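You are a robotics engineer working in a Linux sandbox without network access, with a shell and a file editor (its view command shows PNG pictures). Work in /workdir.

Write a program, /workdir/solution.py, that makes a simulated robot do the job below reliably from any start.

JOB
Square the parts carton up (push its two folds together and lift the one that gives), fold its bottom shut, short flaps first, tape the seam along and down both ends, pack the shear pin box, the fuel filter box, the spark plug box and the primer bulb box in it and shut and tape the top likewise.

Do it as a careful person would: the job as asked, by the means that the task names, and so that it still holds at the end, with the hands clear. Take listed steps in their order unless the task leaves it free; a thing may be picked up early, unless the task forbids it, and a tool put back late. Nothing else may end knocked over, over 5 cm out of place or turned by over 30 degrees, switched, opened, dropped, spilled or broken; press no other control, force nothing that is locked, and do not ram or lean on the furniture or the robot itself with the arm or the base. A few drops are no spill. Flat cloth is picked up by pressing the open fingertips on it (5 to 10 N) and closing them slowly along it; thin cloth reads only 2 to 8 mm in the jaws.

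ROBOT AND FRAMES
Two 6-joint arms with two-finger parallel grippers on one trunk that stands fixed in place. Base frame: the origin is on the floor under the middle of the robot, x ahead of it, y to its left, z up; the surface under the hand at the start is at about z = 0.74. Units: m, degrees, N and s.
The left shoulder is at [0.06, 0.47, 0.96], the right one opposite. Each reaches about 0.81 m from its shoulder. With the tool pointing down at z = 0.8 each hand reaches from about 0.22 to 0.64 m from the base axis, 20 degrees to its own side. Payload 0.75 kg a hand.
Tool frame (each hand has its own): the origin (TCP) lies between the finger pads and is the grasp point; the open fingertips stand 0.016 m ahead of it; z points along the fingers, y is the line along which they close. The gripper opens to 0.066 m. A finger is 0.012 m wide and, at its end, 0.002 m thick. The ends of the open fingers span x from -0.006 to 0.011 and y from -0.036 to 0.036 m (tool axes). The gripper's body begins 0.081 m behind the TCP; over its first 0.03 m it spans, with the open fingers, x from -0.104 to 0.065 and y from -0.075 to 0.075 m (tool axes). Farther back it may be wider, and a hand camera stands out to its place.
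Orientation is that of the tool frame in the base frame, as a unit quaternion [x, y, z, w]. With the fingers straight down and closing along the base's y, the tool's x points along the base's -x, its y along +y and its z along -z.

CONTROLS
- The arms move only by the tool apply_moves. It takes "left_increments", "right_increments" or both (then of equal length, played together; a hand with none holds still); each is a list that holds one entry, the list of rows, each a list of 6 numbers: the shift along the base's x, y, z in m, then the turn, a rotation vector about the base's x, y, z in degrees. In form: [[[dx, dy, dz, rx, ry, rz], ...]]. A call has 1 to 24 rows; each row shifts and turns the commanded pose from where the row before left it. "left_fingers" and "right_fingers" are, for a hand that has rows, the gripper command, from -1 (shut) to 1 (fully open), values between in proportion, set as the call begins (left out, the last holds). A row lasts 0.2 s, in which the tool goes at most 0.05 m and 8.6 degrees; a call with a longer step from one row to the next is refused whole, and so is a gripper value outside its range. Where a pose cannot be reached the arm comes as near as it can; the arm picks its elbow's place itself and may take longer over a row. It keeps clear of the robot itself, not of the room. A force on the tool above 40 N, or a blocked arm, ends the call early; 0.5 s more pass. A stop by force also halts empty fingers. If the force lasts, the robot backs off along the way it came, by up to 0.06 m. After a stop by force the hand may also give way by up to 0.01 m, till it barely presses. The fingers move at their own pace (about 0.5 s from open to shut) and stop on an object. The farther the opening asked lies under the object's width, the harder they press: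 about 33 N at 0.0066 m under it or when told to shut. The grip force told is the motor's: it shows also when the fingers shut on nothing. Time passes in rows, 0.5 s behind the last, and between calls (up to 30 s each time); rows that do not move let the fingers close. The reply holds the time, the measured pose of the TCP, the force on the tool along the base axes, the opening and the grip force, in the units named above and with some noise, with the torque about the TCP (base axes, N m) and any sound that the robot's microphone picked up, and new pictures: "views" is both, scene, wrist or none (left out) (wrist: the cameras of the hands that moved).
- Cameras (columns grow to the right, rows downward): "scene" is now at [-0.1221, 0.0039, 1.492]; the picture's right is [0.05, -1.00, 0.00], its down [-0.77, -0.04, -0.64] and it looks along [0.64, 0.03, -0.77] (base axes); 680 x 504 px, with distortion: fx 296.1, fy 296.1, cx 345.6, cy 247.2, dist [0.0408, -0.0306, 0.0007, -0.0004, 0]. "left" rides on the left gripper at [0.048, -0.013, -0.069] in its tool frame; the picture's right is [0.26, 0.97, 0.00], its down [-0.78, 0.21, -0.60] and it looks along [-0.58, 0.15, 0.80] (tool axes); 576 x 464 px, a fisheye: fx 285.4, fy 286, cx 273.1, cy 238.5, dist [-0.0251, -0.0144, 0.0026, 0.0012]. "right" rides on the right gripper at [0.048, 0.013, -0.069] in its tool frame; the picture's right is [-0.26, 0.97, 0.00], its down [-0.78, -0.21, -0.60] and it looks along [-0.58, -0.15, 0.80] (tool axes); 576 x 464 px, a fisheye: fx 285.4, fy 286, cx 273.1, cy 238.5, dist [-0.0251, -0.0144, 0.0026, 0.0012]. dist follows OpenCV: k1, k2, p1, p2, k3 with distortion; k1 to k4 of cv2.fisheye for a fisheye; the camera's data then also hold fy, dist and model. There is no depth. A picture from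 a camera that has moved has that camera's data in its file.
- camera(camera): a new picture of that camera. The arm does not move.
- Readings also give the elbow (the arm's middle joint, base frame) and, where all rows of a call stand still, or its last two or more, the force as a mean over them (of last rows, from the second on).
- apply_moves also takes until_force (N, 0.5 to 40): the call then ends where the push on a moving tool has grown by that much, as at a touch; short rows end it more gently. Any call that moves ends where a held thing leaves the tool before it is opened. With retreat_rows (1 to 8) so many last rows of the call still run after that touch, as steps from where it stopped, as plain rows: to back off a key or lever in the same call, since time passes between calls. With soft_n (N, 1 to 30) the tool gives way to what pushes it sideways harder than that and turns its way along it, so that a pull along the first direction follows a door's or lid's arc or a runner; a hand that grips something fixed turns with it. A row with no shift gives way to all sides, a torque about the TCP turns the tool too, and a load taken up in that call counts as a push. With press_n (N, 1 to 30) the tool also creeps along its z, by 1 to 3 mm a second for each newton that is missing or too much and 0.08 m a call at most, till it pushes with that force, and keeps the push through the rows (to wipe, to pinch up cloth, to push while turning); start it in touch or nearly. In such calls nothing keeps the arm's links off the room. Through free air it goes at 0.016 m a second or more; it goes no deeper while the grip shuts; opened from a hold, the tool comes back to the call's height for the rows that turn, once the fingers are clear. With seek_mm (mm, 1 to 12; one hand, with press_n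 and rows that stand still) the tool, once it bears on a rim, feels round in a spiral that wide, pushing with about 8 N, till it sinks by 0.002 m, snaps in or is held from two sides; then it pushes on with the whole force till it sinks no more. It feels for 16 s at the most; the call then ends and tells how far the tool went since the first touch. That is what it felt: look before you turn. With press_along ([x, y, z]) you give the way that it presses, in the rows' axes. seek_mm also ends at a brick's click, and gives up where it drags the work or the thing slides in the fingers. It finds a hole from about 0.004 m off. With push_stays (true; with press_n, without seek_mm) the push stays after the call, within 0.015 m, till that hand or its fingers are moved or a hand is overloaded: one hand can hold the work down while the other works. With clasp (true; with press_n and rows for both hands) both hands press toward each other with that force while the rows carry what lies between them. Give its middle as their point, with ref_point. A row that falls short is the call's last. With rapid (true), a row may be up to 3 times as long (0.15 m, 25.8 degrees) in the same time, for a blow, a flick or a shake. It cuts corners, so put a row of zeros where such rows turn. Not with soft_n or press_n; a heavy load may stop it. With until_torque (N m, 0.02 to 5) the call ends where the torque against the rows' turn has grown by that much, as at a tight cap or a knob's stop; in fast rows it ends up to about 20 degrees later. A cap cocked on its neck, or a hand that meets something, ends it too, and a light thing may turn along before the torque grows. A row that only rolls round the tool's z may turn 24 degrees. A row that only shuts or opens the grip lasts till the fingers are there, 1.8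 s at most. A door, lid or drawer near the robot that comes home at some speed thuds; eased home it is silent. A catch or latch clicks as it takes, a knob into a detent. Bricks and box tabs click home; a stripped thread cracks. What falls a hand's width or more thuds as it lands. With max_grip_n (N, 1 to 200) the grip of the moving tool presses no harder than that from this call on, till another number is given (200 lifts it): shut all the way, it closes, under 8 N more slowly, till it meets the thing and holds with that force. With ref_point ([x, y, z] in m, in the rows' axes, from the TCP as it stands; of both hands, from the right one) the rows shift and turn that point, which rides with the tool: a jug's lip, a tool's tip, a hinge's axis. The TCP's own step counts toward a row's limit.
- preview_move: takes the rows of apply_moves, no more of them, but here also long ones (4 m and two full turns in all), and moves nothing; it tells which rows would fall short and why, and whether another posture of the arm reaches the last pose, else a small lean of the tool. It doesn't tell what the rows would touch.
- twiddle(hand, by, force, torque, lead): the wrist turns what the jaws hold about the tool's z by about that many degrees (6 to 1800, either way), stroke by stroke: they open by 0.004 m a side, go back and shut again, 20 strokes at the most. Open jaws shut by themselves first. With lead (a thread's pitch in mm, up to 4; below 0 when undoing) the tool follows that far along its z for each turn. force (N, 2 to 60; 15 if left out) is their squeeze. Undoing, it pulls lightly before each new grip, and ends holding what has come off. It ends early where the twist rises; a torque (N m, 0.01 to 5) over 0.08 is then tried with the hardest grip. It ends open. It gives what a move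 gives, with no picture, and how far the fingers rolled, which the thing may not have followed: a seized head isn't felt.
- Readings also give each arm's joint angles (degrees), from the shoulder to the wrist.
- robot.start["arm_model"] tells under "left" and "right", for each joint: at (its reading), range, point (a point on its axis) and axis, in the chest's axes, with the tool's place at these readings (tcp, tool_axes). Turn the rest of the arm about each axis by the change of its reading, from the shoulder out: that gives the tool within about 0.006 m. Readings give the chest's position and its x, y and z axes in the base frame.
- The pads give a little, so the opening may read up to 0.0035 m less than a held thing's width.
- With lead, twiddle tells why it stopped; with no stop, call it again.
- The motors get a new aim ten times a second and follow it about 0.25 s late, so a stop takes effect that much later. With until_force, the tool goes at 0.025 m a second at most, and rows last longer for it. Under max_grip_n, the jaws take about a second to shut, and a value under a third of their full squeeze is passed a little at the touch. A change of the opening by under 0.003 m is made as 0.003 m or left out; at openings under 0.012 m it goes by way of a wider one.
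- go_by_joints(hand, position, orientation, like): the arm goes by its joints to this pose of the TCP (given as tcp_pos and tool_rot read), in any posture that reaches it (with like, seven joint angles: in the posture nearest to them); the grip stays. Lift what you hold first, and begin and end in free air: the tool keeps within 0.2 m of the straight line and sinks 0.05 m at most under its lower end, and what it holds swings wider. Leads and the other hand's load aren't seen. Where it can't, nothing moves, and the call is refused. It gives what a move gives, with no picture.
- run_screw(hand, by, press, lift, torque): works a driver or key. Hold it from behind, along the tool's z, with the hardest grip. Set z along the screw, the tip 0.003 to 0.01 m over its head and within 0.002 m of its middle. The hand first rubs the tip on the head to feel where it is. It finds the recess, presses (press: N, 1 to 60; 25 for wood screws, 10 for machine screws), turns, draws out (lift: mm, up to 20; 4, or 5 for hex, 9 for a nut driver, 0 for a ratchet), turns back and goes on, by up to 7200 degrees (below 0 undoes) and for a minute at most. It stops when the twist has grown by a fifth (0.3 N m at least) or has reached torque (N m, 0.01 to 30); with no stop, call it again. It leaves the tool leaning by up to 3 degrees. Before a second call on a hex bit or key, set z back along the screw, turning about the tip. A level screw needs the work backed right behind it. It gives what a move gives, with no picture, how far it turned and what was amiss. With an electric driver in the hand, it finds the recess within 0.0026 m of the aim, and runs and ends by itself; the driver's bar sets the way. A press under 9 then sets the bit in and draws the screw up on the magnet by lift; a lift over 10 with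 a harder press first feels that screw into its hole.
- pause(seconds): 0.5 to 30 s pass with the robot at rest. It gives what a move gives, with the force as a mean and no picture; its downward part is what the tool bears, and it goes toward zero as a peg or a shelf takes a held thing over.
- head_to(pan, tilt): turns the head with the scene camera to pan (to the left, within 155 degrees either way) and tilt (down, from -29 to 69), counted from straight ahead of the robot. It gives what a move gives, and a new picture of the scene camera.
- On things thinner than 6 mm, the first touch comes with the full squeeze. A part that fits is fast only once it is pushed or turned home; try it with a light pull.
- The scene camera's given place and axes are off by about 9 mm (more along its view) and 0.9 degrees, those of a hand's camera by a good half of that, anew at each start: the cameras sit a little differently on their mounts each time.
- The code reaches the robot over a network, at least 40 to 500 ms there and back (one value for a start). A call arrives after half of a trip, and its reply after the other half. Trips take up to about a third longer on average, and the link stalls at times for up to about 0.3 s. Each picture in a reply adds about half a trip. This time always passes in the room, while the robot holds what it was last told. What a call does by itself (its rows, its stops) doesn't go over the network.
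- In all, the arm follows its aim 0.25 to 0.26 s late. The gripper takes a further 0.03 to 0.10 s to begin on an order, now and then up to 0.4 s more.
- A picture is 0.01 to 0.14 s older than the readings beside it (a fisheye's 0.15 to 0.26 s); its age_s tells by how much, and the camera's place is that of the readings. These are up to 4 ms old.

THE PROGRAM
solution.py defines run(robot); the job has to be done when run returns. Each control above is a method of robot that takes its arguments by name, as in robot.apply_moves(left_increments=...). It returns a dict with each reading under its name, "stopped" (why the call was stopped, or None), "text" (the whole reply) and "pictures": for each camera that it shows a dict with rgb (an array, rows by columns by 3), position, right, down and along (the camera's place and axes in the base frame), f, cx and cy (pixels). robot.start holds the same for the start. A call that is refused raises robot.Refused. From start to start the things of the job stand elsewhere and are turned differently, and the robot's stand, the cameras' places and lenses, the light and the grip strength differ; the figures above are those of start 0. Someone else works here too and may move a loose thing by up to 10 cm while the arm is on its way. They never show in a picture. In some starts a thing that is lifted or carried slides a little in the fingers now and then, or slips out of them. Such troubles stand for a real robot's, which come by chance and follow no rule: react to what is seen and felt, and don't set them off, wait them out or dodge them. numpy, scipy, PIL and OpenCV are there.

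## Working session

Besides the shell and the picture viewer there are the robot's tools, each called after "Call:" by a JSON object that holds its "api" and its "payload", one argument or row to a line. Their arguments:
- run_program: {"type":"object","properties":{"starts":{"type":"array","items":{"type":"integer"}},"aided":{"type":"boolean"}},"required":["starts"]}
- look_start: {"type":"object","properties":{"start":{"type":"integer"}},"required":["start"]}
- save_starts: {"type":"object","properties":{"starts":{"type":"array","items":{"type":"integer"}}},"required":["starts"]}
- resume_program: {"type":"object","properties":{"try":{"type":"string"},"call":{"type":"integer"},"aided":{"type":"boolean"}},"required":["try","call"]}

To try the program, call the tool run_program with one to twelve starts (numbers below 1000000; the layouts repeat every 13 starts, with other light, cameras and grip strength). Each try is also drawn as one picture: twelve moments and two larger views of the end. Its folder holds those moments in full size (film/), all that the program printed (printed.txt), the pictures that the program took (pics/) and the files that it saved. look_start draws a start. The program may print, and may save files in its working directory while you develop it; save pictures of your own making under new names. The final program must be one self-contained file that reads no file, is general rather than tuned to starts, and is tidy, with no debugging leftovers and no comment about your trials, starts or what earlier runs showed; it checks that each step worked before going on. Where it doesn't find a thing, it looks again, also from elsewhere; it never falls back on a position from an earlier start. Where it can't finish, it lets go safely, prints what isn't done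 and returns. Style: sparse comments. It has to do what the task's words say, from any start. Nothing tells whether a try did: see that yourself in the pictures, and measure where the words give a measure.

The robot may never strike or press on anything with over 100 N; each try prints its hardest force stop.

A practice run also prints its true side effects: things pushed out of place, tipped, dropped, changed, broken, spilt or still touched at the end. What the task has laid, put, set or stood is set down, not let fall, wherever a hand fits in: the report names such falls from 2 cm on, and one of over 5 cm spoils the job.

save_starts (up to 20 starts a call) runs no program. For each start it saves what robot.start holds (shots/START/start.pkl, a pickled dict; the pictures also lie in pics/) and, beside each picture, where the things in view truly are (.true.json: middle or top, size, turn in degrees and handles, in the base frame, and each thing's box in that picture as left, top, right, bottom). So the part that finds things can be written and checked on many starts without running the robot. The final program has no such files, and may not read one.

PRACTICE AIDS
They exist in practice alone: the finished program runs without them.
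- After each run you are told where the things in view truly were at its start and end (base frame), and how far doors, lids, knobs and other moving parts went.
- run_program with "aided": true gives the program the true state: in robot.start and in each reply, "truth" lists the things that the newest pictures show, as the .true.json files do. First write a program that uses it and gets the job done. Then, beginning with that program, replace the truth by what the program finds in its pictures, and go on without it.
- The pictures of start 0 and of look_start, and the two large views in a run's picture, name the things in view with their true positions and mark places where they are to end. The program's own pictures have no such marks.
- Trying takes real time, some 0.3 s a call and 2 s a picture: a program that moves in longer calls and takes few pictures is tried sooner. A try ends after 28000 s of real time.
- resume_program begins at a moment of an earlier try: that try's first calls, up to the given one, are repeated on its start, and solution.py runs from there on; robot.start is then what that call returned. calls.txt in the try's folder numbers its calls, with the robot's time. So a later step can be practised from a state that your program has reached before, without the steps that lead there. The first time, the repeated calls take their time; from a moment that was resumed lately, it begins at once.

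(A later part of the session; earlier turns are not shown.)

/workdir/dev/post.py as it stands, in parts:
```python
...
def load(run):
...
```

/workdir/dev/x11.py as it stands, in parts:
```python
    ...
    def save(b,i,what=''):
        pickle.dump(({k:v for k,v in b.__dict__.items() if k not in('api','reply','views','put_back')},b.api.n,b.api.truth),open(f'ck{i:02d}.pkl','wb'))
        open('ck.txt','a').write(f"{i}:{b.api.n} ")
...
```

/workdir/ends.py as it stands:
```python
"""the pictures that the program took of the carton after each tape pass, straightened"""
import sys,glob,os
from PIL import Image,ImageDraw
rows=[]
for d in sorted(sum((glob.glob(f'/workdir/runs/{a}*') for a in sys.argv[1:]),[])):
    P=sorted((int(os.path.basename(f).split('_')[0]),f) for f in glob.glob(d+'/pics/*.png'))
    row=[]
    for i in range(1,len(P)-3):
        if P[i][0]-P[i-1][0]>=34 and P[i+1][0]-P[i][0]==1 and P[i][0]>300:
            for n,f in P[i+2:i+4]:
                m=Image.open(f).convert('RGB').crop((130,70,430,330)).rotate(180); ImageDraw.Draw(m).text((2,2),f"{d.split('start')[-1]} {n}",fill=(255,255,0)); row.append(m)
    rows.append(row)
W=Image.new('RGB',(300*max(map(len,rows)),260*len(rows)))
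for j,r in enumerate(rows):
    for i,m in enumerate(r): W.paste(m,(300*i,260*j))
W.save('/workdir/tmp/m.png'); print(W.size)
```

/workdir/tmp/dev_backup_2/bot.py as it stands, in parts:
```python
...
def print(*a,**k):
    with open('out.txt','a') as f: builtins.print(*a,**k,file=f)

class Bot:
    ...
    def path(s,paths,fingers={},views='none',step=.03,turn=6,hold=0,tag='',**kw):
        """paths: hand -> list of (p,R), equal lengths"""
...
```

View /workdir/tmp/m.png

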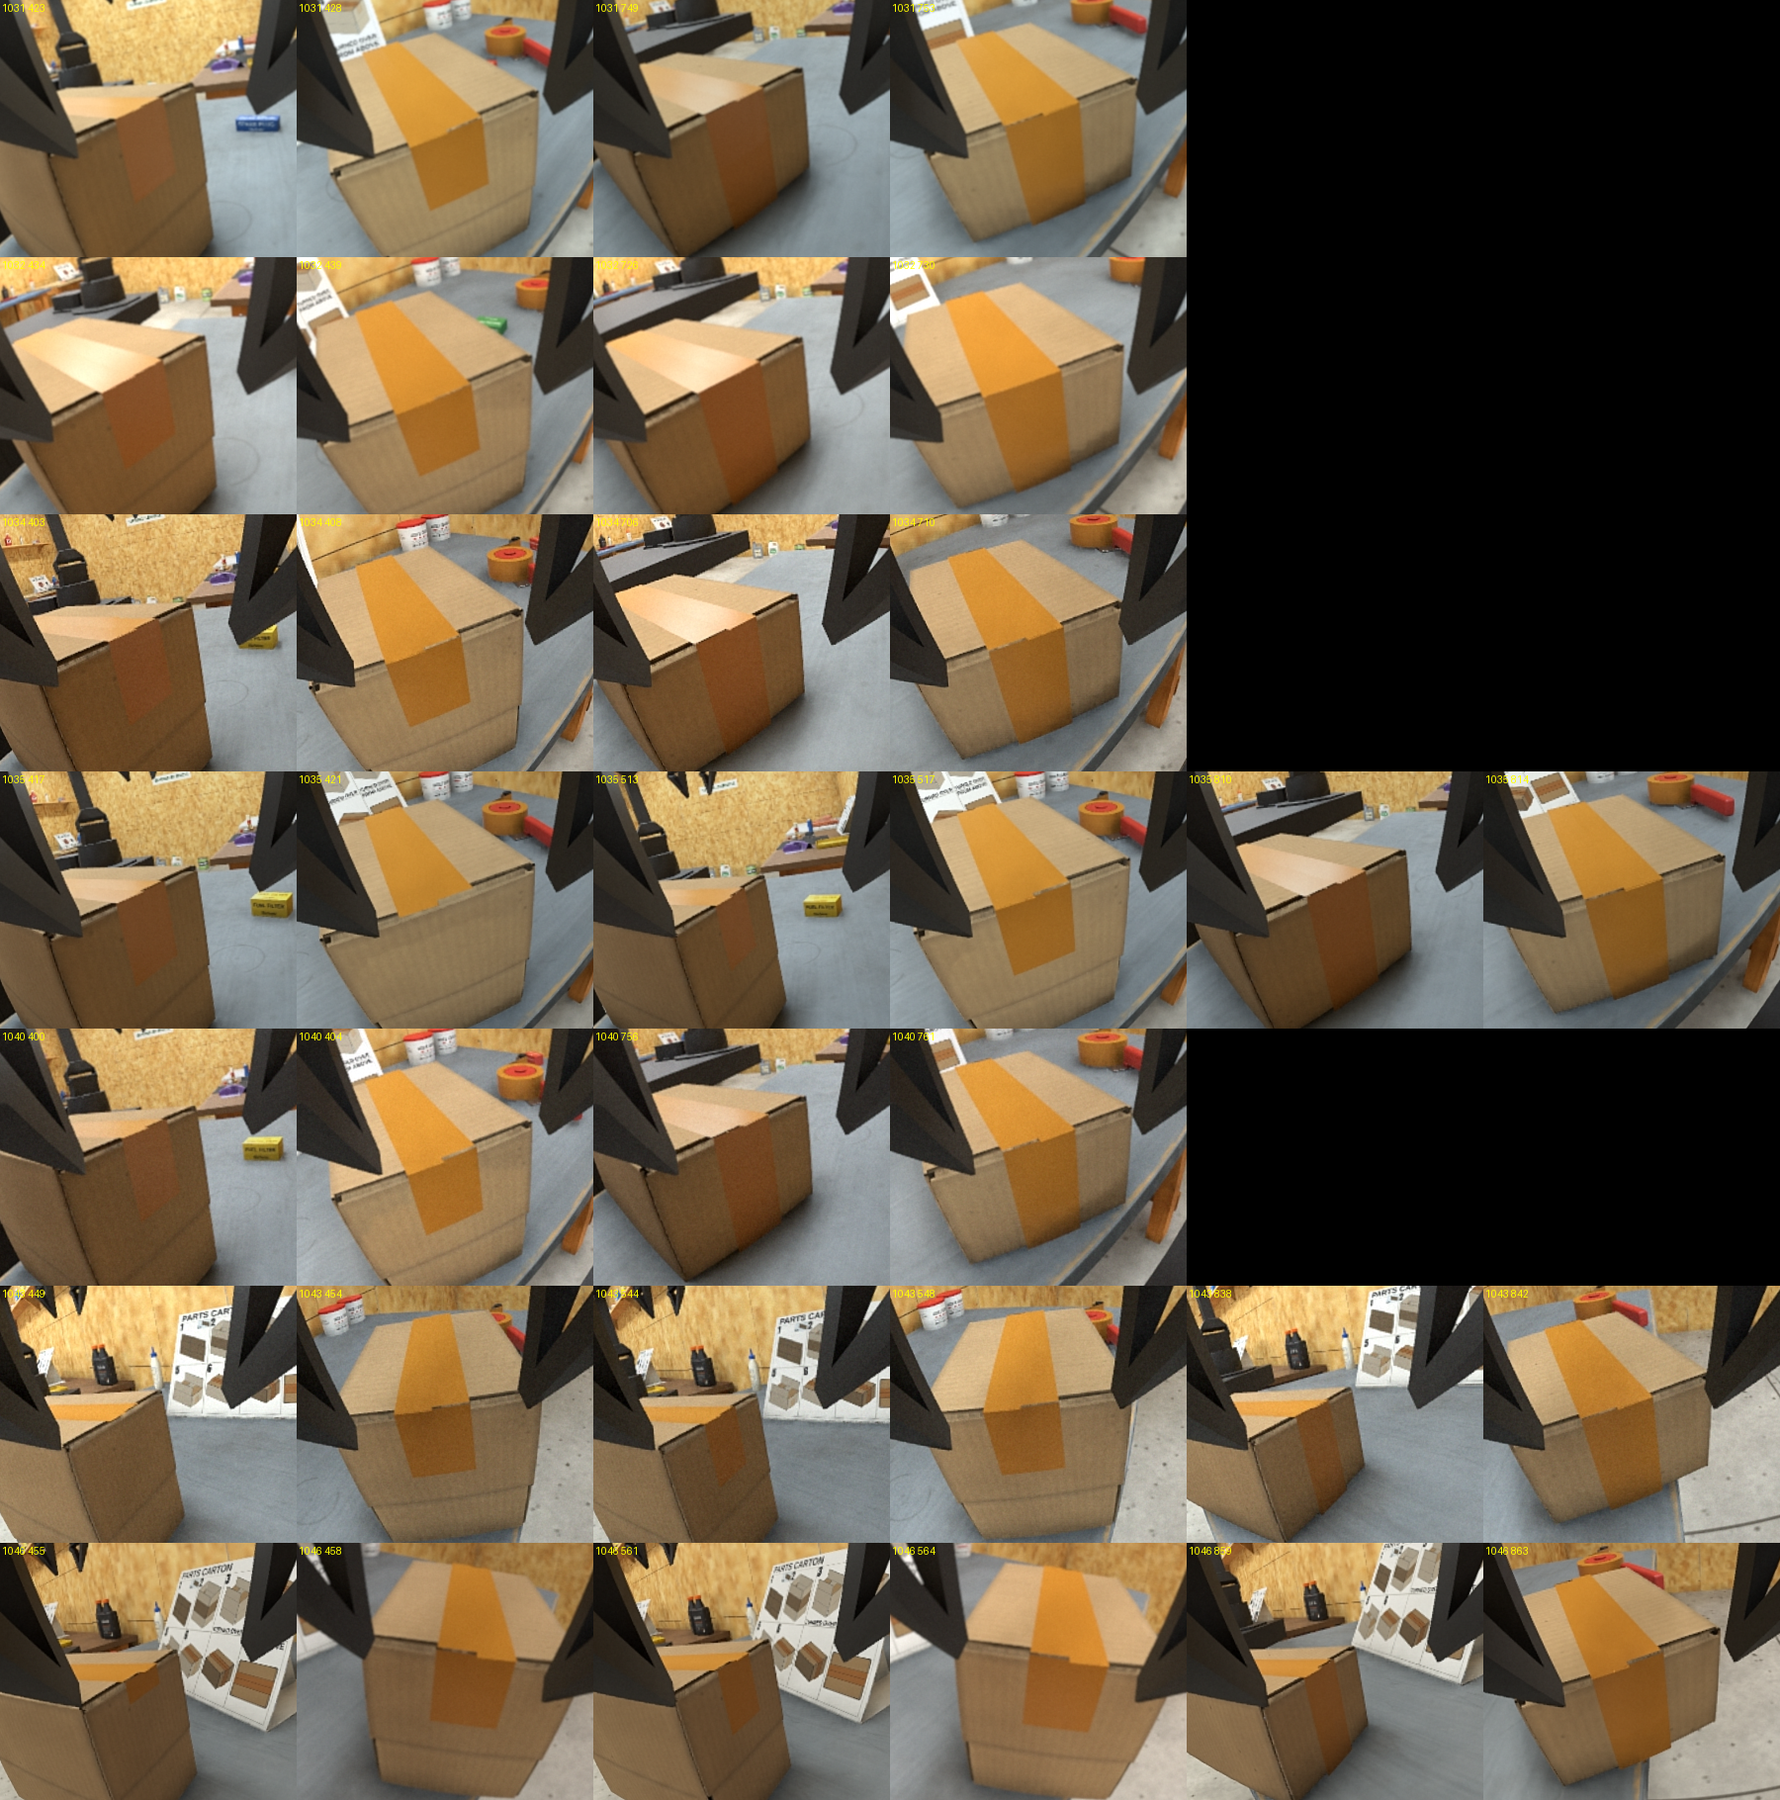

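Call:
{"api": "run_program", "payload": {
  "starts": [1036,1037,1038,1039,1041,1042]
}}

```text
start 1036: the program ran to its end; ended at 1444 s after 695 calls; force stops 0; side effects: none; picture: runs/118_start1036/film.png
truly, at the start (base frame, m): shear pin box middle [0.427, -0.303, 0.752], turned 16.0 degrees; parts carton inside top [0.311, 0.027, 0.813], turned -90.0 degrees; fuel filter box middle [0.4, 0.253, 0.758], turned 55.0 degrees; spark plug box middle [0.258, 0.228, 0.753], turned -7.0 degrees; primer bulb box middle [0.287, -0.301, 0.756], turned 102.0 degrees; parts carton left wall middle [0.353, 0.057, 0.748], turned to 2.0 degrees (shut 90.0, open 0.0); parts carton back wall middle [0.352, -0.113, 0.751], turned to 178.0 degrees (shut 90.0, open 0.0); parts carton left bottom flap middle [0.273, 0.058, 0.748], turned to 0.0 degrees (shut 90.0, open 0.0); parts carton back top flap middle [0.436, -0.113, 0.751], turned to 0.0 degrees (shut 90.0, open 0.0); parts carton left top flap middle [0.433, 0.057, 0.748], turned to 0.0 degrees (shut 90.0, open 0.0); parts carton back bottom flap middle [0.268, -0.112, 0.751], turned to 0.0 degrees (shut 90.0, open 0.0); parts carton front bottom flap middle [0.269, 0.028, 0.742], turned to 0.0 degrees (shut 90.0, open 0.0); parts carton front top flap middle [0.436, 0.027, 0.742], turned to 0.0 degrees (shut 90.0, open 0.0); red tape gun middle [0.494, -0.417, 0.769], turned 2.0 degrees; leaflet middle [0.644, 0.036, 0.873], turned -103.0 degrees
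truly, at the end (base frame, m): parts carton middle [0.394, 0.04, 0.79], turned -21.0 degrees; parts carton back top flap middle [0.353, -0.06, 0.838], turned to 90.7 degrees (shut 90.0, open 0.0); parts carton back wall middle [0.34, -0.093, 0.79], turned to 89.7 degrees (shut 90.0, open 0.0); red tape gun middle [0.498, -0.413, 0.769], turned 2.0 degrees; parts carton right top flap middle [0.429, -0.051, 0.83], turned to 96.5 degrees (shut 90.0, open 0.0); parts carton front top flap middle [0.381, 0.007, 0.838], turned to 90.7 degrees (shut 90.0, open 0.0); parts carton left top flap middle [0.305, -0.003, 0.83], turned to 97.1 degrees (shut 90.0, open 0.0); parts carton left wall middle [0.272, 0.011, 0.79], turned to 90.3 degrees (shut 90.0, open 0.0)
truly, parts that move: parts carton left wall turns from 90 (shut) to 0 (open) degrees: 2 at the start, 2 to 135 on the way, 90.3 at the end; parts carton back wall turns from 90 (shut) to 0 (open) degrees: 178 at the start, 45 to 178 on the way, 89.7 at the end; parts carton left bottom flap turns from 90 (shut) to 0 (open) degrees: 0 at the start, 0 to 160.9 on the way, 89.7 at the end; parts carton back top flap turns from 90 (shut) to 0 (open) degrees: 0 at the start, -94.5 to 90.8 on the way, 90.7 at the end; parts carton left top flap turns from 90 (shut) to 0 (open) degrees: 0 at the start, -1.4 to 161.9 on the way, 97.1 at the end; parts carton back bottom flap turns from 90 (shut) to 0 (open) degrees: 0 at the start, -14.4 to 90.8 on the way, 90 at the end; parts carton front bottom flap turns from 90 (shut) to 0 (open) degrees: 0 at the start, 0 to 90.8 on the way, 90 at the end; parts carton front top flap turns from 90 (shut) to 0 (open) degrees: 0 at the start, -95.6 to 90.8 on the way, 90.7 at the end
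not yet: stopped in row 13 (right hand): the held thing left the tool; the commanded pose is now the measured one
the carton is packed, shut and taped

start 1037: the program ran to its end; ended at 1757 s after 872 calls; force stops 0; side effects: none; picture: runs/118_start1037/film.png
truly, at the start (base frame, m): parts carton middle [0.417, 0.004, 0.742], turned -75.0 degrees; shear pin box middle [0.28, -0.276, 0.752], turned 86.0 degrees; parts carton inside top [0.376, -0.007, 0.813], turned -75.0 degrees; fuel filter box middle [0.325, 0.296, 0.758], turned -4.0 degrees; spark plug box middle [0.41, 0.152, 0.753], turned -177.0 degrees; primer bulb box middle [0.489, -0.284, 0.756], turned 35.0 degrees; parts carton back bottom flap middle [0.372, -0.153, 0.751], turned to 0.0 degrees (shut 90.0, open 0.0); parts carton left bottom flap middle [0.332, 0.012, 0.748], turned to 0.0 degrees (shut 90.0, open 0.0); parts carton left wall middle [0.409, 0.033, 0.748], turned to 2.0 degrees (shut 90.0, open 0.0); parts carton front bottom flap middle [0.336, -0.018, 0.742], turned to 0.0 degrees (shut 90.0, open 0.0); parts carton back wall middle [0.453, -0.132, 0.751], turned to 178.0 degrees (shut 90.0, open 0.0); parts carton left top flap middle [0.486, 0.053, 0.748], turned to 0.0 degrees (shut 90.0, open 0.0); parts carton front top flap middle [0.498, 0.025, 0.742], turned to 0.0 degrees (shut 90.0, open 0.0); parts carton back top flap middle [0.534, -0.11, 0.751], turned to 0.0 degrees (shut 90.0, open 0.0); red tape gun middle [0.395, -0.469, 0.769], turned 27.0 degrees; leaflet middle [0.717, -0.089, 0.873], turned -79.0 degrees
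truly, at the end (base frame, m): parts carton middle [0.406, 0.005, 0.79], turned -20.0 degrees; parts carton back top flap middle [0.373, -0.098, 0.838], turned to 90.6 degrees (shut 90.0, open 0.0); red tape gun middle [0.399, -0.471, 0.769], turned 25.0 degrees; parts carton back wall middle [0.361, -0.131, 0.79], turned to 91.5 degrees (shut 90.0, open 0.0); parts carton right top flap middle [0.446, -0.086, 0.83], turned to 96.7 degrees (shut 90.0, open 0.0); parts carton left top flap middle [0.321, -0.04, 0.828], turned to 100.1 degrees (shut 90.0, open 0.0); parts carton front top flap middle [0.394, -0.029, 0.838], turned to 90.8 degrees (shut 90.0, open 0.0); parts carton right wall middle [0.479, -0.098, 0.79], turned to 88.5 degrees (shut 90.0, open 0.0); parts carton left wall middle [0.288, -0.029, 0.79], turned to 88.5 degrees (shut 90.0, open 0.0)
truly, parts that move: parts carton back bottom flap turns from 90 (shut) to 0 (open) degrees: 0 at the start, -16.9 to 90.8 on the way, 90 at the end; parts carton left bottom flap turns from 90 (shut) to 0 (open) degrees: 0 at the start, 0 to 160.6 on the way, 89.7 at the end; parts carton left wall turns from 90 (shut) to 0 (open) degrees: 2 at the start, 2 to 135 on the way, 88.5 at the end; parts carton front bottom flap turns from 90 (shut) to 0 (open) degrees: 0 at the start, 0 to 90.6 on the way, 90 at the end; parts carton back wall turns from 90 (shut) to 0 (open) degrees: 178 at the start, 45 to 178 on the way, 91.5 at the end; parts carton left top flap turns from 90 (shut) to 0 (open) degrees: 0 at the start, -1.4 to 163.5 on the way, 100.1 at the end; parts carton front top flap turns from 90 (shut) to 0 (open) degrees: 0 at the start, -97.4 to 90.8 on the way, 90.8 at the end; parts carton back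 top flap turns from 90 (shut) to 0 (open) degrees: 0 at the start, -96.9 to 90.8 on the way, 90.6 at the end
not yet: it does not come out right
not yet: stopped in row 14 (right hand): the held thing left the tool; the commanded pose is now the measured one
not yet: it does not come out right
the carton is packed, shut and taped

start 1038: the program ran to its end; ended at 1336 s after 722 calls; force stops 0; side effects: none; picture: runs/118_start1038/film.png
truly, at the start (base frame, m): parts carton middle [0.503, -0.03, 0.742], turned -87.0 degrees; shear pin box middle [0.3, -0.234, 0.752], turned -122.0 degrees; parts carton inside top [0.461, -0.032, 0.813], turned -87.0 degrees; fuel filter box middle [0.391, 0.224, 0.758], turned -115.0 degrees; spark plug box middle [0.545, 0.184, 0.753], turned 29.0 degrees; primer bulb box middle [0.316, -0.124, 0.756], turned 54.0 degrees; parts carton back bottom flap middle [0.427, -0.174, 0.751], turned to 0.0 degrees (shut 90.0, open 0.0); parts carton back wall middle [0.51, -0.169, 0.751], turned to 178.0 degrees (shut 90.0, open 0.0); parts carton front bottom flap middle [0.419, -0.034, 0.742], turned to 0.0 degrees (shut 90.0, open 0.0); parts carton left bottom flap middle [0.421, -0.004, 0.748], turned to 0.0 degrees (shut 90.0, open 0.0); parts carton left wall middle [0.501, 0.0, 0.748], turned to 2.0 degrees (shut 90.0, open 0.0); parts carton back top flap middle [0.594, -0.165, 0.751], turned to 0.0 degrees (shut 90.0, open 0.0); red tape gun middle [0.425, -0.384, 0.769], turned 7.0 degrees; parts carton front top flap middle [0.587, -0.025, 0.742], turned to 0.0 degrees (shut 90.0, open 0.0); parts carton left top flap middle [0.581, 0.005, 0.748], turned to 0.0 degrees (shut 90.0, open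 0.0); leaflet middle [0.793, 0.127, 0.873], turned -79.0 degrees
truly, at the end (base frame, m): parts carton middle [0.406, 0.015, 0.79], turned -22.0 degrees; red tape gun middle [0.424, -0.387, 0.769], turned 6.0 degrees; parts carton back top flap middle [0.364, -0.084, 0.838], turned to 90.8 degrees (shut 90.0, open 0.0); parts carton back wall middle [0.35, -0.117, 0.79], turned to 89.4 degrees (shut 90.0, open 0.0); parts carton left top flap middle [0.317, -0.026, 0.829], turned to 98.3 degrees (shut 90.0, open 0.0); parts carton front top flap middle [0.393, -0.018, 0.838], turned to 90.8 degrees (shut 90.0, open 0.0); parts carton left wall middle [0.284, -0.012, 0.79], turned to 90.6 degrees (shut 90.0, open 0.0)
truly, parts that move: parts carton back bottom flap turns from 90 (shut) to 0 (open) degrees: 0 at the start, -12.9 to 90.7 on the way, 90 at the end; parts carton back wall turns from 90 (shut) to 0 (open) degrees: 178 at the start, 45 to 178 on the way, 89.4 at the end; parts carton front bottom flap turns from 90 (shut) to 0 (open) degrees: 0 at the start, 0 to 90.8 on the way, 90 at the end; parts carton left bottom flap turns from 90 (shut) to 0 (open) degrees: 0 at the start, 0 to 159.7 on the way, 89.7 at the end; parts carton left wall turns from 90 (shut) to 0 (open) degrees: 2 at the start, 2 to 135 on the way, 90.6 at the end; parts carton back top flap turns from 90 (shut) to 0 (open) degrees: 0 at the start, -98.2 to 91 on the way, 90.8 at the end; parts carton front top flap turns from 90 (shut) to 0 (open) degrees: 0 at the start, -95.2 to 90.8 on the way, 90.8 at the end; parts carton left top flap turns from 90 (shut) to 0 (open) degrees: 0 at the start, -1.4 to 163.2 on the way, 98.3 at the end
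not yet: the long flaps are not shut
the carton is packed, shut and taped

start 1039: the program ran to its end; ended at 1275 s after 668 calls; force stops 0; side effects: none; picture: runs/118_start1039/film.png
truly, at the start (base frame, m): shear pin box middle [0.366, -0.258, 0.752], turned -96.0 degrees; parts carton inside top [0.408, 0.02, 0.813], turned -90.0 degrees; fuel filter box middle [0.47, 0.241, 0.758], turned 123.0 degrees; spark plug box middle [0.36, 0.215, 0.753], turned -86.0 degrees; primer bulb box middle [0.498, -0.282, 0.756], turned -108.0 degrees; parts carton back bottom flap middle [0.366, -0.12, 0.751], turned to 0.0 degrees (shut 90.0, open 0.0); parts carton back wall middle [0.45, -0.12, 0.751], turned to 178.0 degrees (shut 90.0, open 0.0); parts carton front bottom flap middle [0.366, 0.02, 0.742], turned to 0.0 degrees (shut 90.0, open 0.0); parts carton left bottom flap middle [0.37, 0.05, 0.748], turned to 0.0 degrees (shut 90.0, open 0.0); parts carton left wall middle [0.45, 0.05, 0.748], turned to 2.0 degrees (shut 90.0, open 0.0); parts carton back top flap middle [0.534, -0.12, 0.751], turned to 0.0 degrees (shut 90.0, open 0.0); parts carton front top flap middle [0.534, 0.02, 0.742], turned to 0.0 degrees (shut 90.0, open 0.0); parts carton left top flap middle [0.53, 0.05, 0.748], turned to 0.0 degrees (shut 90.0, open 0.0)
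truly, at the end (base frame, m): parts carton middle [0.408, 0.007, 0.79], turned -20.0 degrees; parts carton back top flap middle [0.378, -0.096, 0.838], turned to 90.4 degrees (shut 90.0, open 0.0); parts carton back wall middle [0.366, -0.13, 0.79], turned to 92.6 degrees (shut 90.0, open 0.0); parts carton left top flap middle [0.325, -0.037, 0.83], turned to 96.1 degrees (shut 90.0, open 0.0); red tape gun middle [0.497, -0.446, 0.769], turned 7.0 degrees; parts carton front top flap middle [0.396, -0.026, 0.838], turned to 90.5 degrees (shut 90.0, open 0.0); parts carton left wall middle [0.291, -0.027, 0.79], turned to 87.4 degrees (shut 90.0, open 0.0)
truly, parts that move: parts carton back bottom flap turns from 90 (shut) to 0 (open) degrees: 0 at the start, -15.5 to 90.5 on the way, 90 at the end; parts carton back wall turns from 90 (shut) to 0 (open) degrees: 178 at the start, 45 to 178 on the way, 92.6 at the end; parts carton front bottom flap turns from 90 (shut) to 0 (open) degrees: 0 at the start, 0 to 90.5 on the way, 90 at the end; parts carton left bottom flap turns from 90 (shut) to 0 (open) degrees: 0 at the start, 0 to 159.7 on the way, 89.7 at the end; parts carton left wall turns from 90 (shut) to 0 (open) degrees: 2 at the start, 2 to 135 on the way, 87.4 at the end; parts carton back top flap turns from 90 (shut) to 0 (open) degrees: 0 at the start, -97.3 to 90.6 on the way, 90.4 at the end; parts carton front top flap turns from 90 (shut) to 0 (open) degrees: 0 at the start, -98.3 to 90.5 on the way, 90.5 at the end; parts carton left top flap turns from 90 (shut) to 0 (open) degrees: 0 at the start, -1.4 to 161 on the way, 96.1 at the end
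the carton is packed, shut and taped

start 1041: the program ran to its end; ended at 1398 s after 673 calls; force stops 0; side effects: none; picture: runs/118_start1041/film.png
truly, at the start (base frame, m): shear pin box middle [0.346, -0.28, 0.752], turned 173.0 degrees; parts carton inside top [0.376, 0.022, 0.813], turned -88.0 degrees; fuel filter box middle [0.414, 0.189, 0.758], turned -82.0 degrees; spark plug box middle [0.344, 0.232, 0.753], turned -99.0 degrees; primer bulb box middle [0.454, -0.253, 0.756], turned -66.0 degrees; parts carton back bottom flap middle [0.339, -0.119, 0.751], turned to 0.0 degrees (shut 90.0, open 0.0); parts carton back wall middle [0.423, -0.116, 0.751], turned to 178.0 degrees (shut 90.0, open 0.0); parts carton back top flap middle [0.507, -0.113, 0.751], turned to 0.0 degrees (shut 90.0, open 0.0); parts carton left bottom flap middle [0.337, 0.051, 0.748], turned to 0.0 degrees (shut 90.0, open 0.0); parts carton left wall middle [0.417, 0.054, 0.748], turned to 2.0 degrees (shut 90.0, open 0.0); parts carton front bottom flap middle [0.335, 0.021, 0.742], turned to 0.0 degrees (shut 90.0, open 0.0); parts carton left top flap middle [0.497, 0.057, 0.748], turned to 0.0 degrees (shut 90.0, open 0.0); parts carton front top flap middle [0.502, 0.027, 0.742], turned to 0.0 degrees (shut 90.0, open 0.0); red tape gun middle [0.518, -0.452, 0.769], turned 20.0 degrees; leaflet middle [0.752, -0.016, 0.873], turned -98.0 degrees
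truly, at the end (base frame, m): parts carton middle [0.405, 0.003, 0.79], turned -21.0 degrees; parts carton back top flap middle [0.361, -0.096, 0.838], turned to 90.4 degrees (shut 90.0, open 0.0); parts carton back wall middle [0.349, -0.129, 0.79], turned to 87.5 degrees (shut 90.0, open 0.0); parts carton right top flap middle [0.44, -0.085, 0.831], turned to 94.8 degrees (shut 90.0, open 0.0); parts carton left top flap middle [0.314, -0.041, 0.829], turned to 97.6 degrees (shut 90.0, open 0.0); parts carton front top flap middle [0.393, -0.031, 0.838], turned to 90.5 degrees (shut 90.0, open 0.0); red tape gun middle [0.52, -0.454, 0.769], turned 18.0 degrees; parts carton left wall middle [0.282, -0.027, 0.79], turned to 92.5 degrees (shut 90.0, open 0.0)
truly, parts that move: parts carton back bottom flap turns from 90 (shut) to 0 (open) degrees: 0 at the start, -15.9 to 90.5 on the way, 90 at the end; parts carton back wall turns from 90 (shut) to 0 (open) degrees: 178 at the start, 45 to 178 on the way, 87.5 at the end; parts carton back top flap turns from 90 (shut) to 0 (open) degrees: 0 at the start, -96.4 to 90.5 on the way, 90.4 at the end; parts carton left bottom flap turns from 90 (shut) to 0 (open) degrees: 0 at the start, 0 to 160.7 on the way, 89.7 at the end; parts carton left wall turns from 90 (shut) to 0 (open) degrees: 2 at the start, 2 to 135 on the way, 92.5 at the end; parts carton front bottom flap turns from 90 (shut) to 0 (open) degrees: 0 at the start, -0.5 to 90.5 on the way, 90 at the end; parts carton left top flap turns from 90 (shut) to 0 (open) degrees: 0 at the start, -1.4 to 162.3 on the way, 97.6 at the end; parts carton front top flap turns from 90 (shut) to 0 (open) degrees: 0 at the start, -94.8 to 90.5 on the way, 90.5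 at the end
the carton is packed, shut and taped

start 1042: the program ran to its end; ended at 1379 s after 727 calls; force stops 0; side effects: none; picture: runs/118_start1042/film.png
truly, at the start (base frame, m): shear pin box middle [0.355, -0.462, 0.752], turned -180.0 degrees; parts carton inside top [0.462, -0.174, 0.813], turned -104.0 degrees; fuel filter box middle [0.492, 0.124, 0.758], turned -10.0 degrees; spark plug box middle [0.495, -0.006, 0.753], turned -27.0 degrees; primer bulb box middle [0.494, -0.49, 0.756], turned 180.0 degrees; parts carton back bottom flap middle [0.387, -0.3, 0.751], turned to 0.0 degrees (shut 90.0, open 0.0); parts carton back wall middle [0.468, -0.32, 0.751], turned to 178.0 degrees (shut 90.0, open 0.0); parts carton left bottom flap middle [0.433, -0.136, 0.748], turned to 0.0 degrees (shut 90.0, open 0.0); parts carton front bottom flap middle [0.422, -0.164, 0.742], turned to 0.0 degrees (shut 90.0, open 0.0); parts carton back top flap middle [0.55, -0.341, 0.751], turned to 0.0 degrees (shut 90.0, open 0.0); parts carton left wall middle [0.51, -0.156, 0.748], turned to 2.0 degrees (shut 90.0, open 0.0); parts carton front top flap middle [0.584, -0.206, 0.742], turned to 0.0 degrees (shut 90.0, open 0.0); parts carton left top flap middle [0.588, -0.175, 0.748], turned to 0.0 degrees (shut 90.0, open 0.0); red tape gun middle [0.527, -0.642, 0.769], turned 14.0 degrees; leaflet middle [0.735, -0.143, 0.873], turned -100.0 degrees
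truly, at the end (base frame, m): parts carton middle [0.404, 0.009, 0.79], turned -20.0 degrees; parts carton back top flap middle [0.367, -0.093, 0.837], turned to 91.0 degrees (shut 90.0, open 0.0); parts carton back wall middle [0.355, -0.126, 0.79], turned to 90.1 degrees (shut 90.0, open 0.0); parts carton right top flap middle [0.442, -0.082, 0.828], turned to 100.5 degrees (shut 90.0, open 0.0); parts carton left top flap middle [0.316, -0.036, 0.828], turned to 100.7 degrees (shut 90.0, open 0.0); parts carton front top flap middle [0.391, -0.025, 0.837], turned to 91.1 degrees (shut 90.0, open 0.0); parts carton right wall middle [0.475, -0.094, 0.79], turned to 89.9 degrees (shut 90.0, open 0.0); parts carton left wall middle [0.283, -0.024, 0.79], turned to 89.9 degrees (shut 90.0, open 0.0)
truly, parts that move: parts carton back bottom flap turns from 90 (shut) to 0 (open) degrees: 0 at the start, -14.8 to 90.9 on the way, 90 at the end; parts carton back wall turns from 90 (shut) to 0 (open) degrees: 178 at the start, 45 to 178 on the way, 90.1 at the end; parts carton left bottom flap turns from 90 (shut) to 0 (open) degrees: 0 at the start, 0 to 161 on the way, 89.7 at the end; parts carton front bottom flap turns from 90 (shut) to 0 (open) degrees: 0 at the start, -0.2 to 90.9 on the way, 90 at the end; parts carton back top flap turns from 90 (shut) to 0 (open) degrees: 0 at the start, -99.5 to 91.1 on the way, 91 at the end; parts carton left wall turns from 90 (shut) to 0 (open) degrees: 2 at the start, 2 to 135 on the way, 89.9 at the end; parts carton front top flap turns from 90 (shut) to 0 (open) degrees: 0 at the start, -100.3 to 91.1 on the way, 91.1 at the end; parts carton left top flap turns from 90 (shut) to 0 (open) degrees: 0 at the start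, -1.4 to 162.5 on the way, 100.7 at the end
not yet: it does not come out right
not yet: it does not come out right
not yet: it does not come out right
the carton is packed, shut and taped
```

```bash
cd /workdir; cmp solution.py tmp/v5.py && echo v5; python3 ends.py 118_start; python3 -c "
from PIL import Image
m=Image.open('tmp/m.png'); s=min(1,1800/max(m.size)); m.resize((int(m.width*s),int(m.height*s)),Image.LANCZOS).save('tmp/m.png')"
```

```text
v5
(2400, 1560)
```

View /workdir/tmp/m.png

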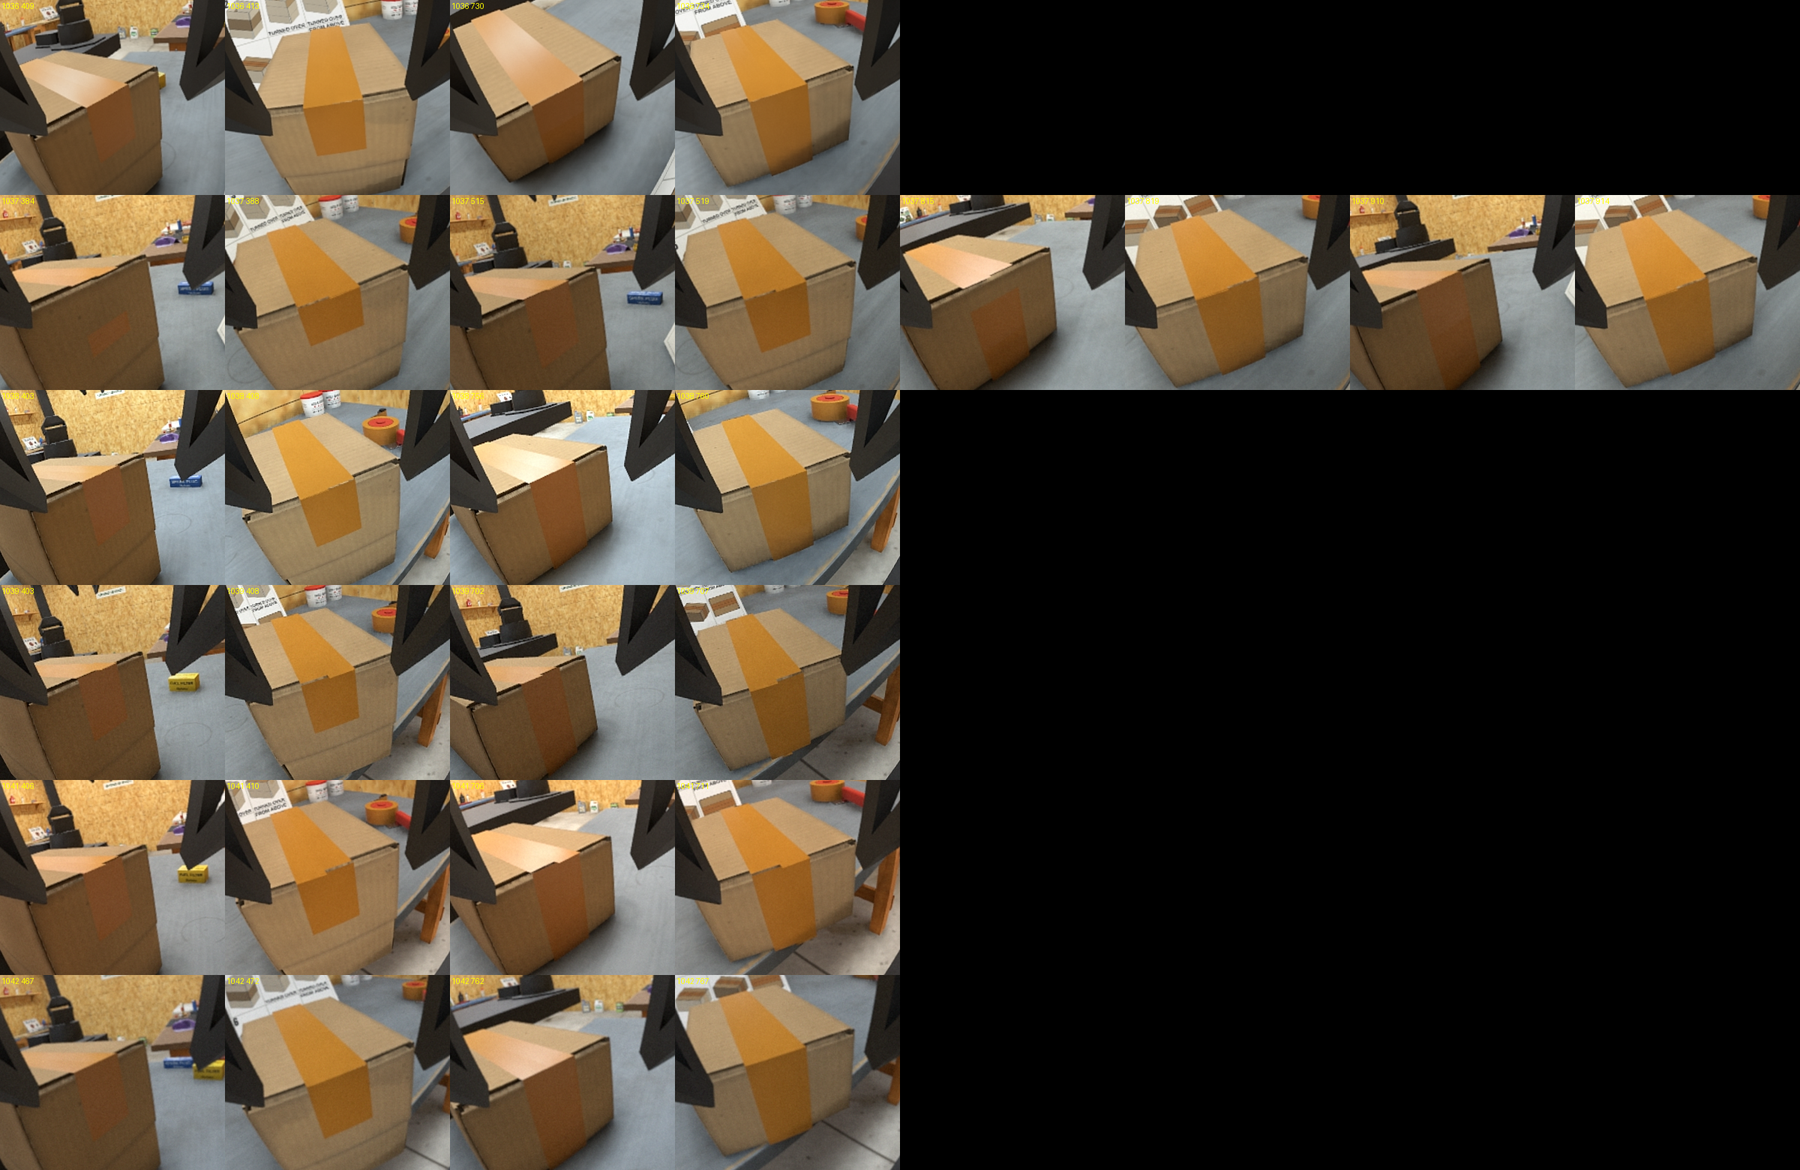

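```bash
cd /workdir; grep -nE "open\(|pickle|truth|import os|import sys|json|/workdir|start [0-9]|run [0-9]{2,}|TODO|debug" solution.py; echo ---; grep -n "print(" solution.py; echo ---; head -3 runs/117_start1031/calls.txt; for d in runs/11[78]_start*; do grep -H -n "left the tool" $d/calls.txt | cut -c1-200; done; cat runs/118_start1036/printed.txt; ls runs/118_start1036/film
```

```text
---
1979:            print('not yet:', trouble)
2115:            print('not yet:', failure)
2288:            print(f'stopped while {what}: {trouble}')
2289:            print('not done:', '; '.join(step[0] for step in steps[k:]))
2293:    print('the carton is packed, shut and taped')
---
1 1.1 s apply_moves
2 3.0 s go_by_joints
3 3.9 s apply_moves
not yet: stopped in row 13 (right hand): the held thing left the tool; the commanded pose is now the measured one
the carton is packed, shut and taped
00_0s.png
01_40s.png
02_109s.png
03_175s.png
04_247s.png
05_342s.png
06_474s.png
07_655s.png
08_855s.png
09_1058s.png
10_1243s.png
11_1444s.png
```

```bash
cd /workdir; python3 - <<'E'
import glob,os,json,numpy as np
from PIL import Image,ImageDraw
T=[]
for d in sorted(glob.glob('runs/11[78]_start*')):
    best=None
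    for f in sorted(glob.glob(d+'/pics/*.json'),key=lambda f:int(os.path.basename(f).split('_')[0])):
        j=json.load(open(f)); n=int(os.path.basename(f).split('_')[0])
        if 'scene' in f or n<400: continue
        p,a=np.array(j['position']),np.array(j['along'])
        if a[2]<-.93 and 1.05<p[2]<1.12 and abs(p[1])<.2: best=f
    m=Image.open(best[:-5]+'.png').convert('RGB').crop((110,60,470,420)).rotate(180); ImageDraw.Draw(m).text((2,2),d[-4:]+' '+os.path.basename(best),fill=(255,255,0)); T.append(m)
W=Image.new('RGB',(360*5,360*3))
for i,m in enumerate(T): W.paste(m,(360*(i%5),360*(i//5)))
W.save('tmp/packed.png')
E
```

```text
Traceback (most recent call last):
  File "<stdin>", line 11, in <module>
TypeError: 'NoneType' object is not subscriptable
```

View /workdir/tmp/packed.png

```text
The path /workdir/tmp/packed.png does not exist. Please provide a valid path.
```

```bash
cd /workdir; python3 - <<'E'
import glob,os,json,numpy as np
d='runs/118_start1036'
for f in sorted(glob.glob(d+'/pics/*.json'),key=lambda f:int(os.path.basename(f).split('_')[0])):
    j=json.load(open(f)); n=int(os.path.basename(f).split('_')[0])
    if n>480 and n<660: print(os.path.basename(f),np.round(j['position'],2),np.round(j['along'],2))
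E
```

```text
485_left.json [0.32 0.33 0.88] [ 0.65 -0.09 -0.75]
497_left.json [0.38 0.09 1.01] [ 0.21 -0.83 -0.51]
506_left.json [0.31 0.1  1.06] [ 0.36 -0.49 -0.79]
509_left.json [0.28 0.2  1.06] [ 0.43 -0.67 -0.61]
511_right.json [ 0.27 -0.21  1.07] [ 0.48  0.63 -0.62]
514_left.json [0.16 0.44 1.03] [ 0.58 -0.54 -0.61]
518_left.json [0.25 0.28 0.87] [ 0.54 -0.31 -0.78]
530_left.json [0.37 0.08 1.  ] [ 0.16 -0.83 -0.54]
541_left.json [0.31 0.1  1.07] [ 0.37 -0.49 -0.79]
544_left.json [0.28 0.2  1.07] [ 0.42 -0.67 -0.6 ]
545_right.json [ 0.27 -0.21  1.07] [ 0.48  0.63 -0.62]
549_right.json [ 0.09 -0.53  1.04] [ 0.61 -0.48 -0.63]
553_right.json [ 0.26 -0.61  0.89] [ 0.45 -0.37 -0.81]
567_right.json [ 0.33 -0.1   1.01] [ 0.11  0.8  -0.59]
578_right.json [ 0.32 -0.07  1.08] [ 0.39  0.32 -0.87]
581_left.json [0.28 0.2  1.07] [ 0.42 -0.68 -0.6 ]
582_right.json [ 0.27 -0.21  1.07] [ 0.47  0.62 -0.62]
601_left.json [0.28 0.2  1.07] [ 0.42 -0.68 -0.6 ]
602_right.json [ 0.27 -0.22  1.07] [ 0.47  0.62 -0.62]
618_left.json [0.28 0.19 1.06] [ 0.42 -0.67 -0.61]
619_right.json [ 0.27 -0.22  1.06] [ 0.47  0.61 -0.64]
636_right.json [ 0.27 -0.23  1.07] [ 0.47  0.62 -0.63]
640_right.json [ 0.27 -0.48  1.05] [ 0.78  0.06 -0.63]
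644_right.json [ 0.43 -0.41  0.89] [ 0.18  0.11 -0.98]
```

```bash
cd /workdir; python3 - <<'E'
import glob,os,json,numpy as np
from PIL import Image,ImageDraw
T=[]
for d in sorted(glob.glob('runs/11[78]_start*')):
    best=None
    for f in sorted(glob.glob(d+'/pics/*.json'),key=lambda f:int(os.path.basename(f).split('_')[0])):
        j=json.load(open(f)); n=int(os.path.basename(f).split('_')[0])
        if 'scene' in f or n<400: continue
        p,a=np.array(j['position']),np.array(j['along'])
        if a[2]<-.75 and 1.04<p[2]<1.12 and abs(p[1])<.2: best=f
    m=Image.open(best[:-5]+'.png').convert('RGB').crop((150,40,420,310)).rotate(180).resize((360,360)); ImageDraw.Draw(m).text((2,2),d[-4:]+' '+os.path.basename(best),fill=(255,255,0)); T.append(m)
W=Image.new('RGB',(360*5,360*3))
for i,m in enumerate(T): W.paste(m,(360*(i%5),360*(i//5)))
W.save('tmp/packed.png')
E
```

```text
(no output)
```

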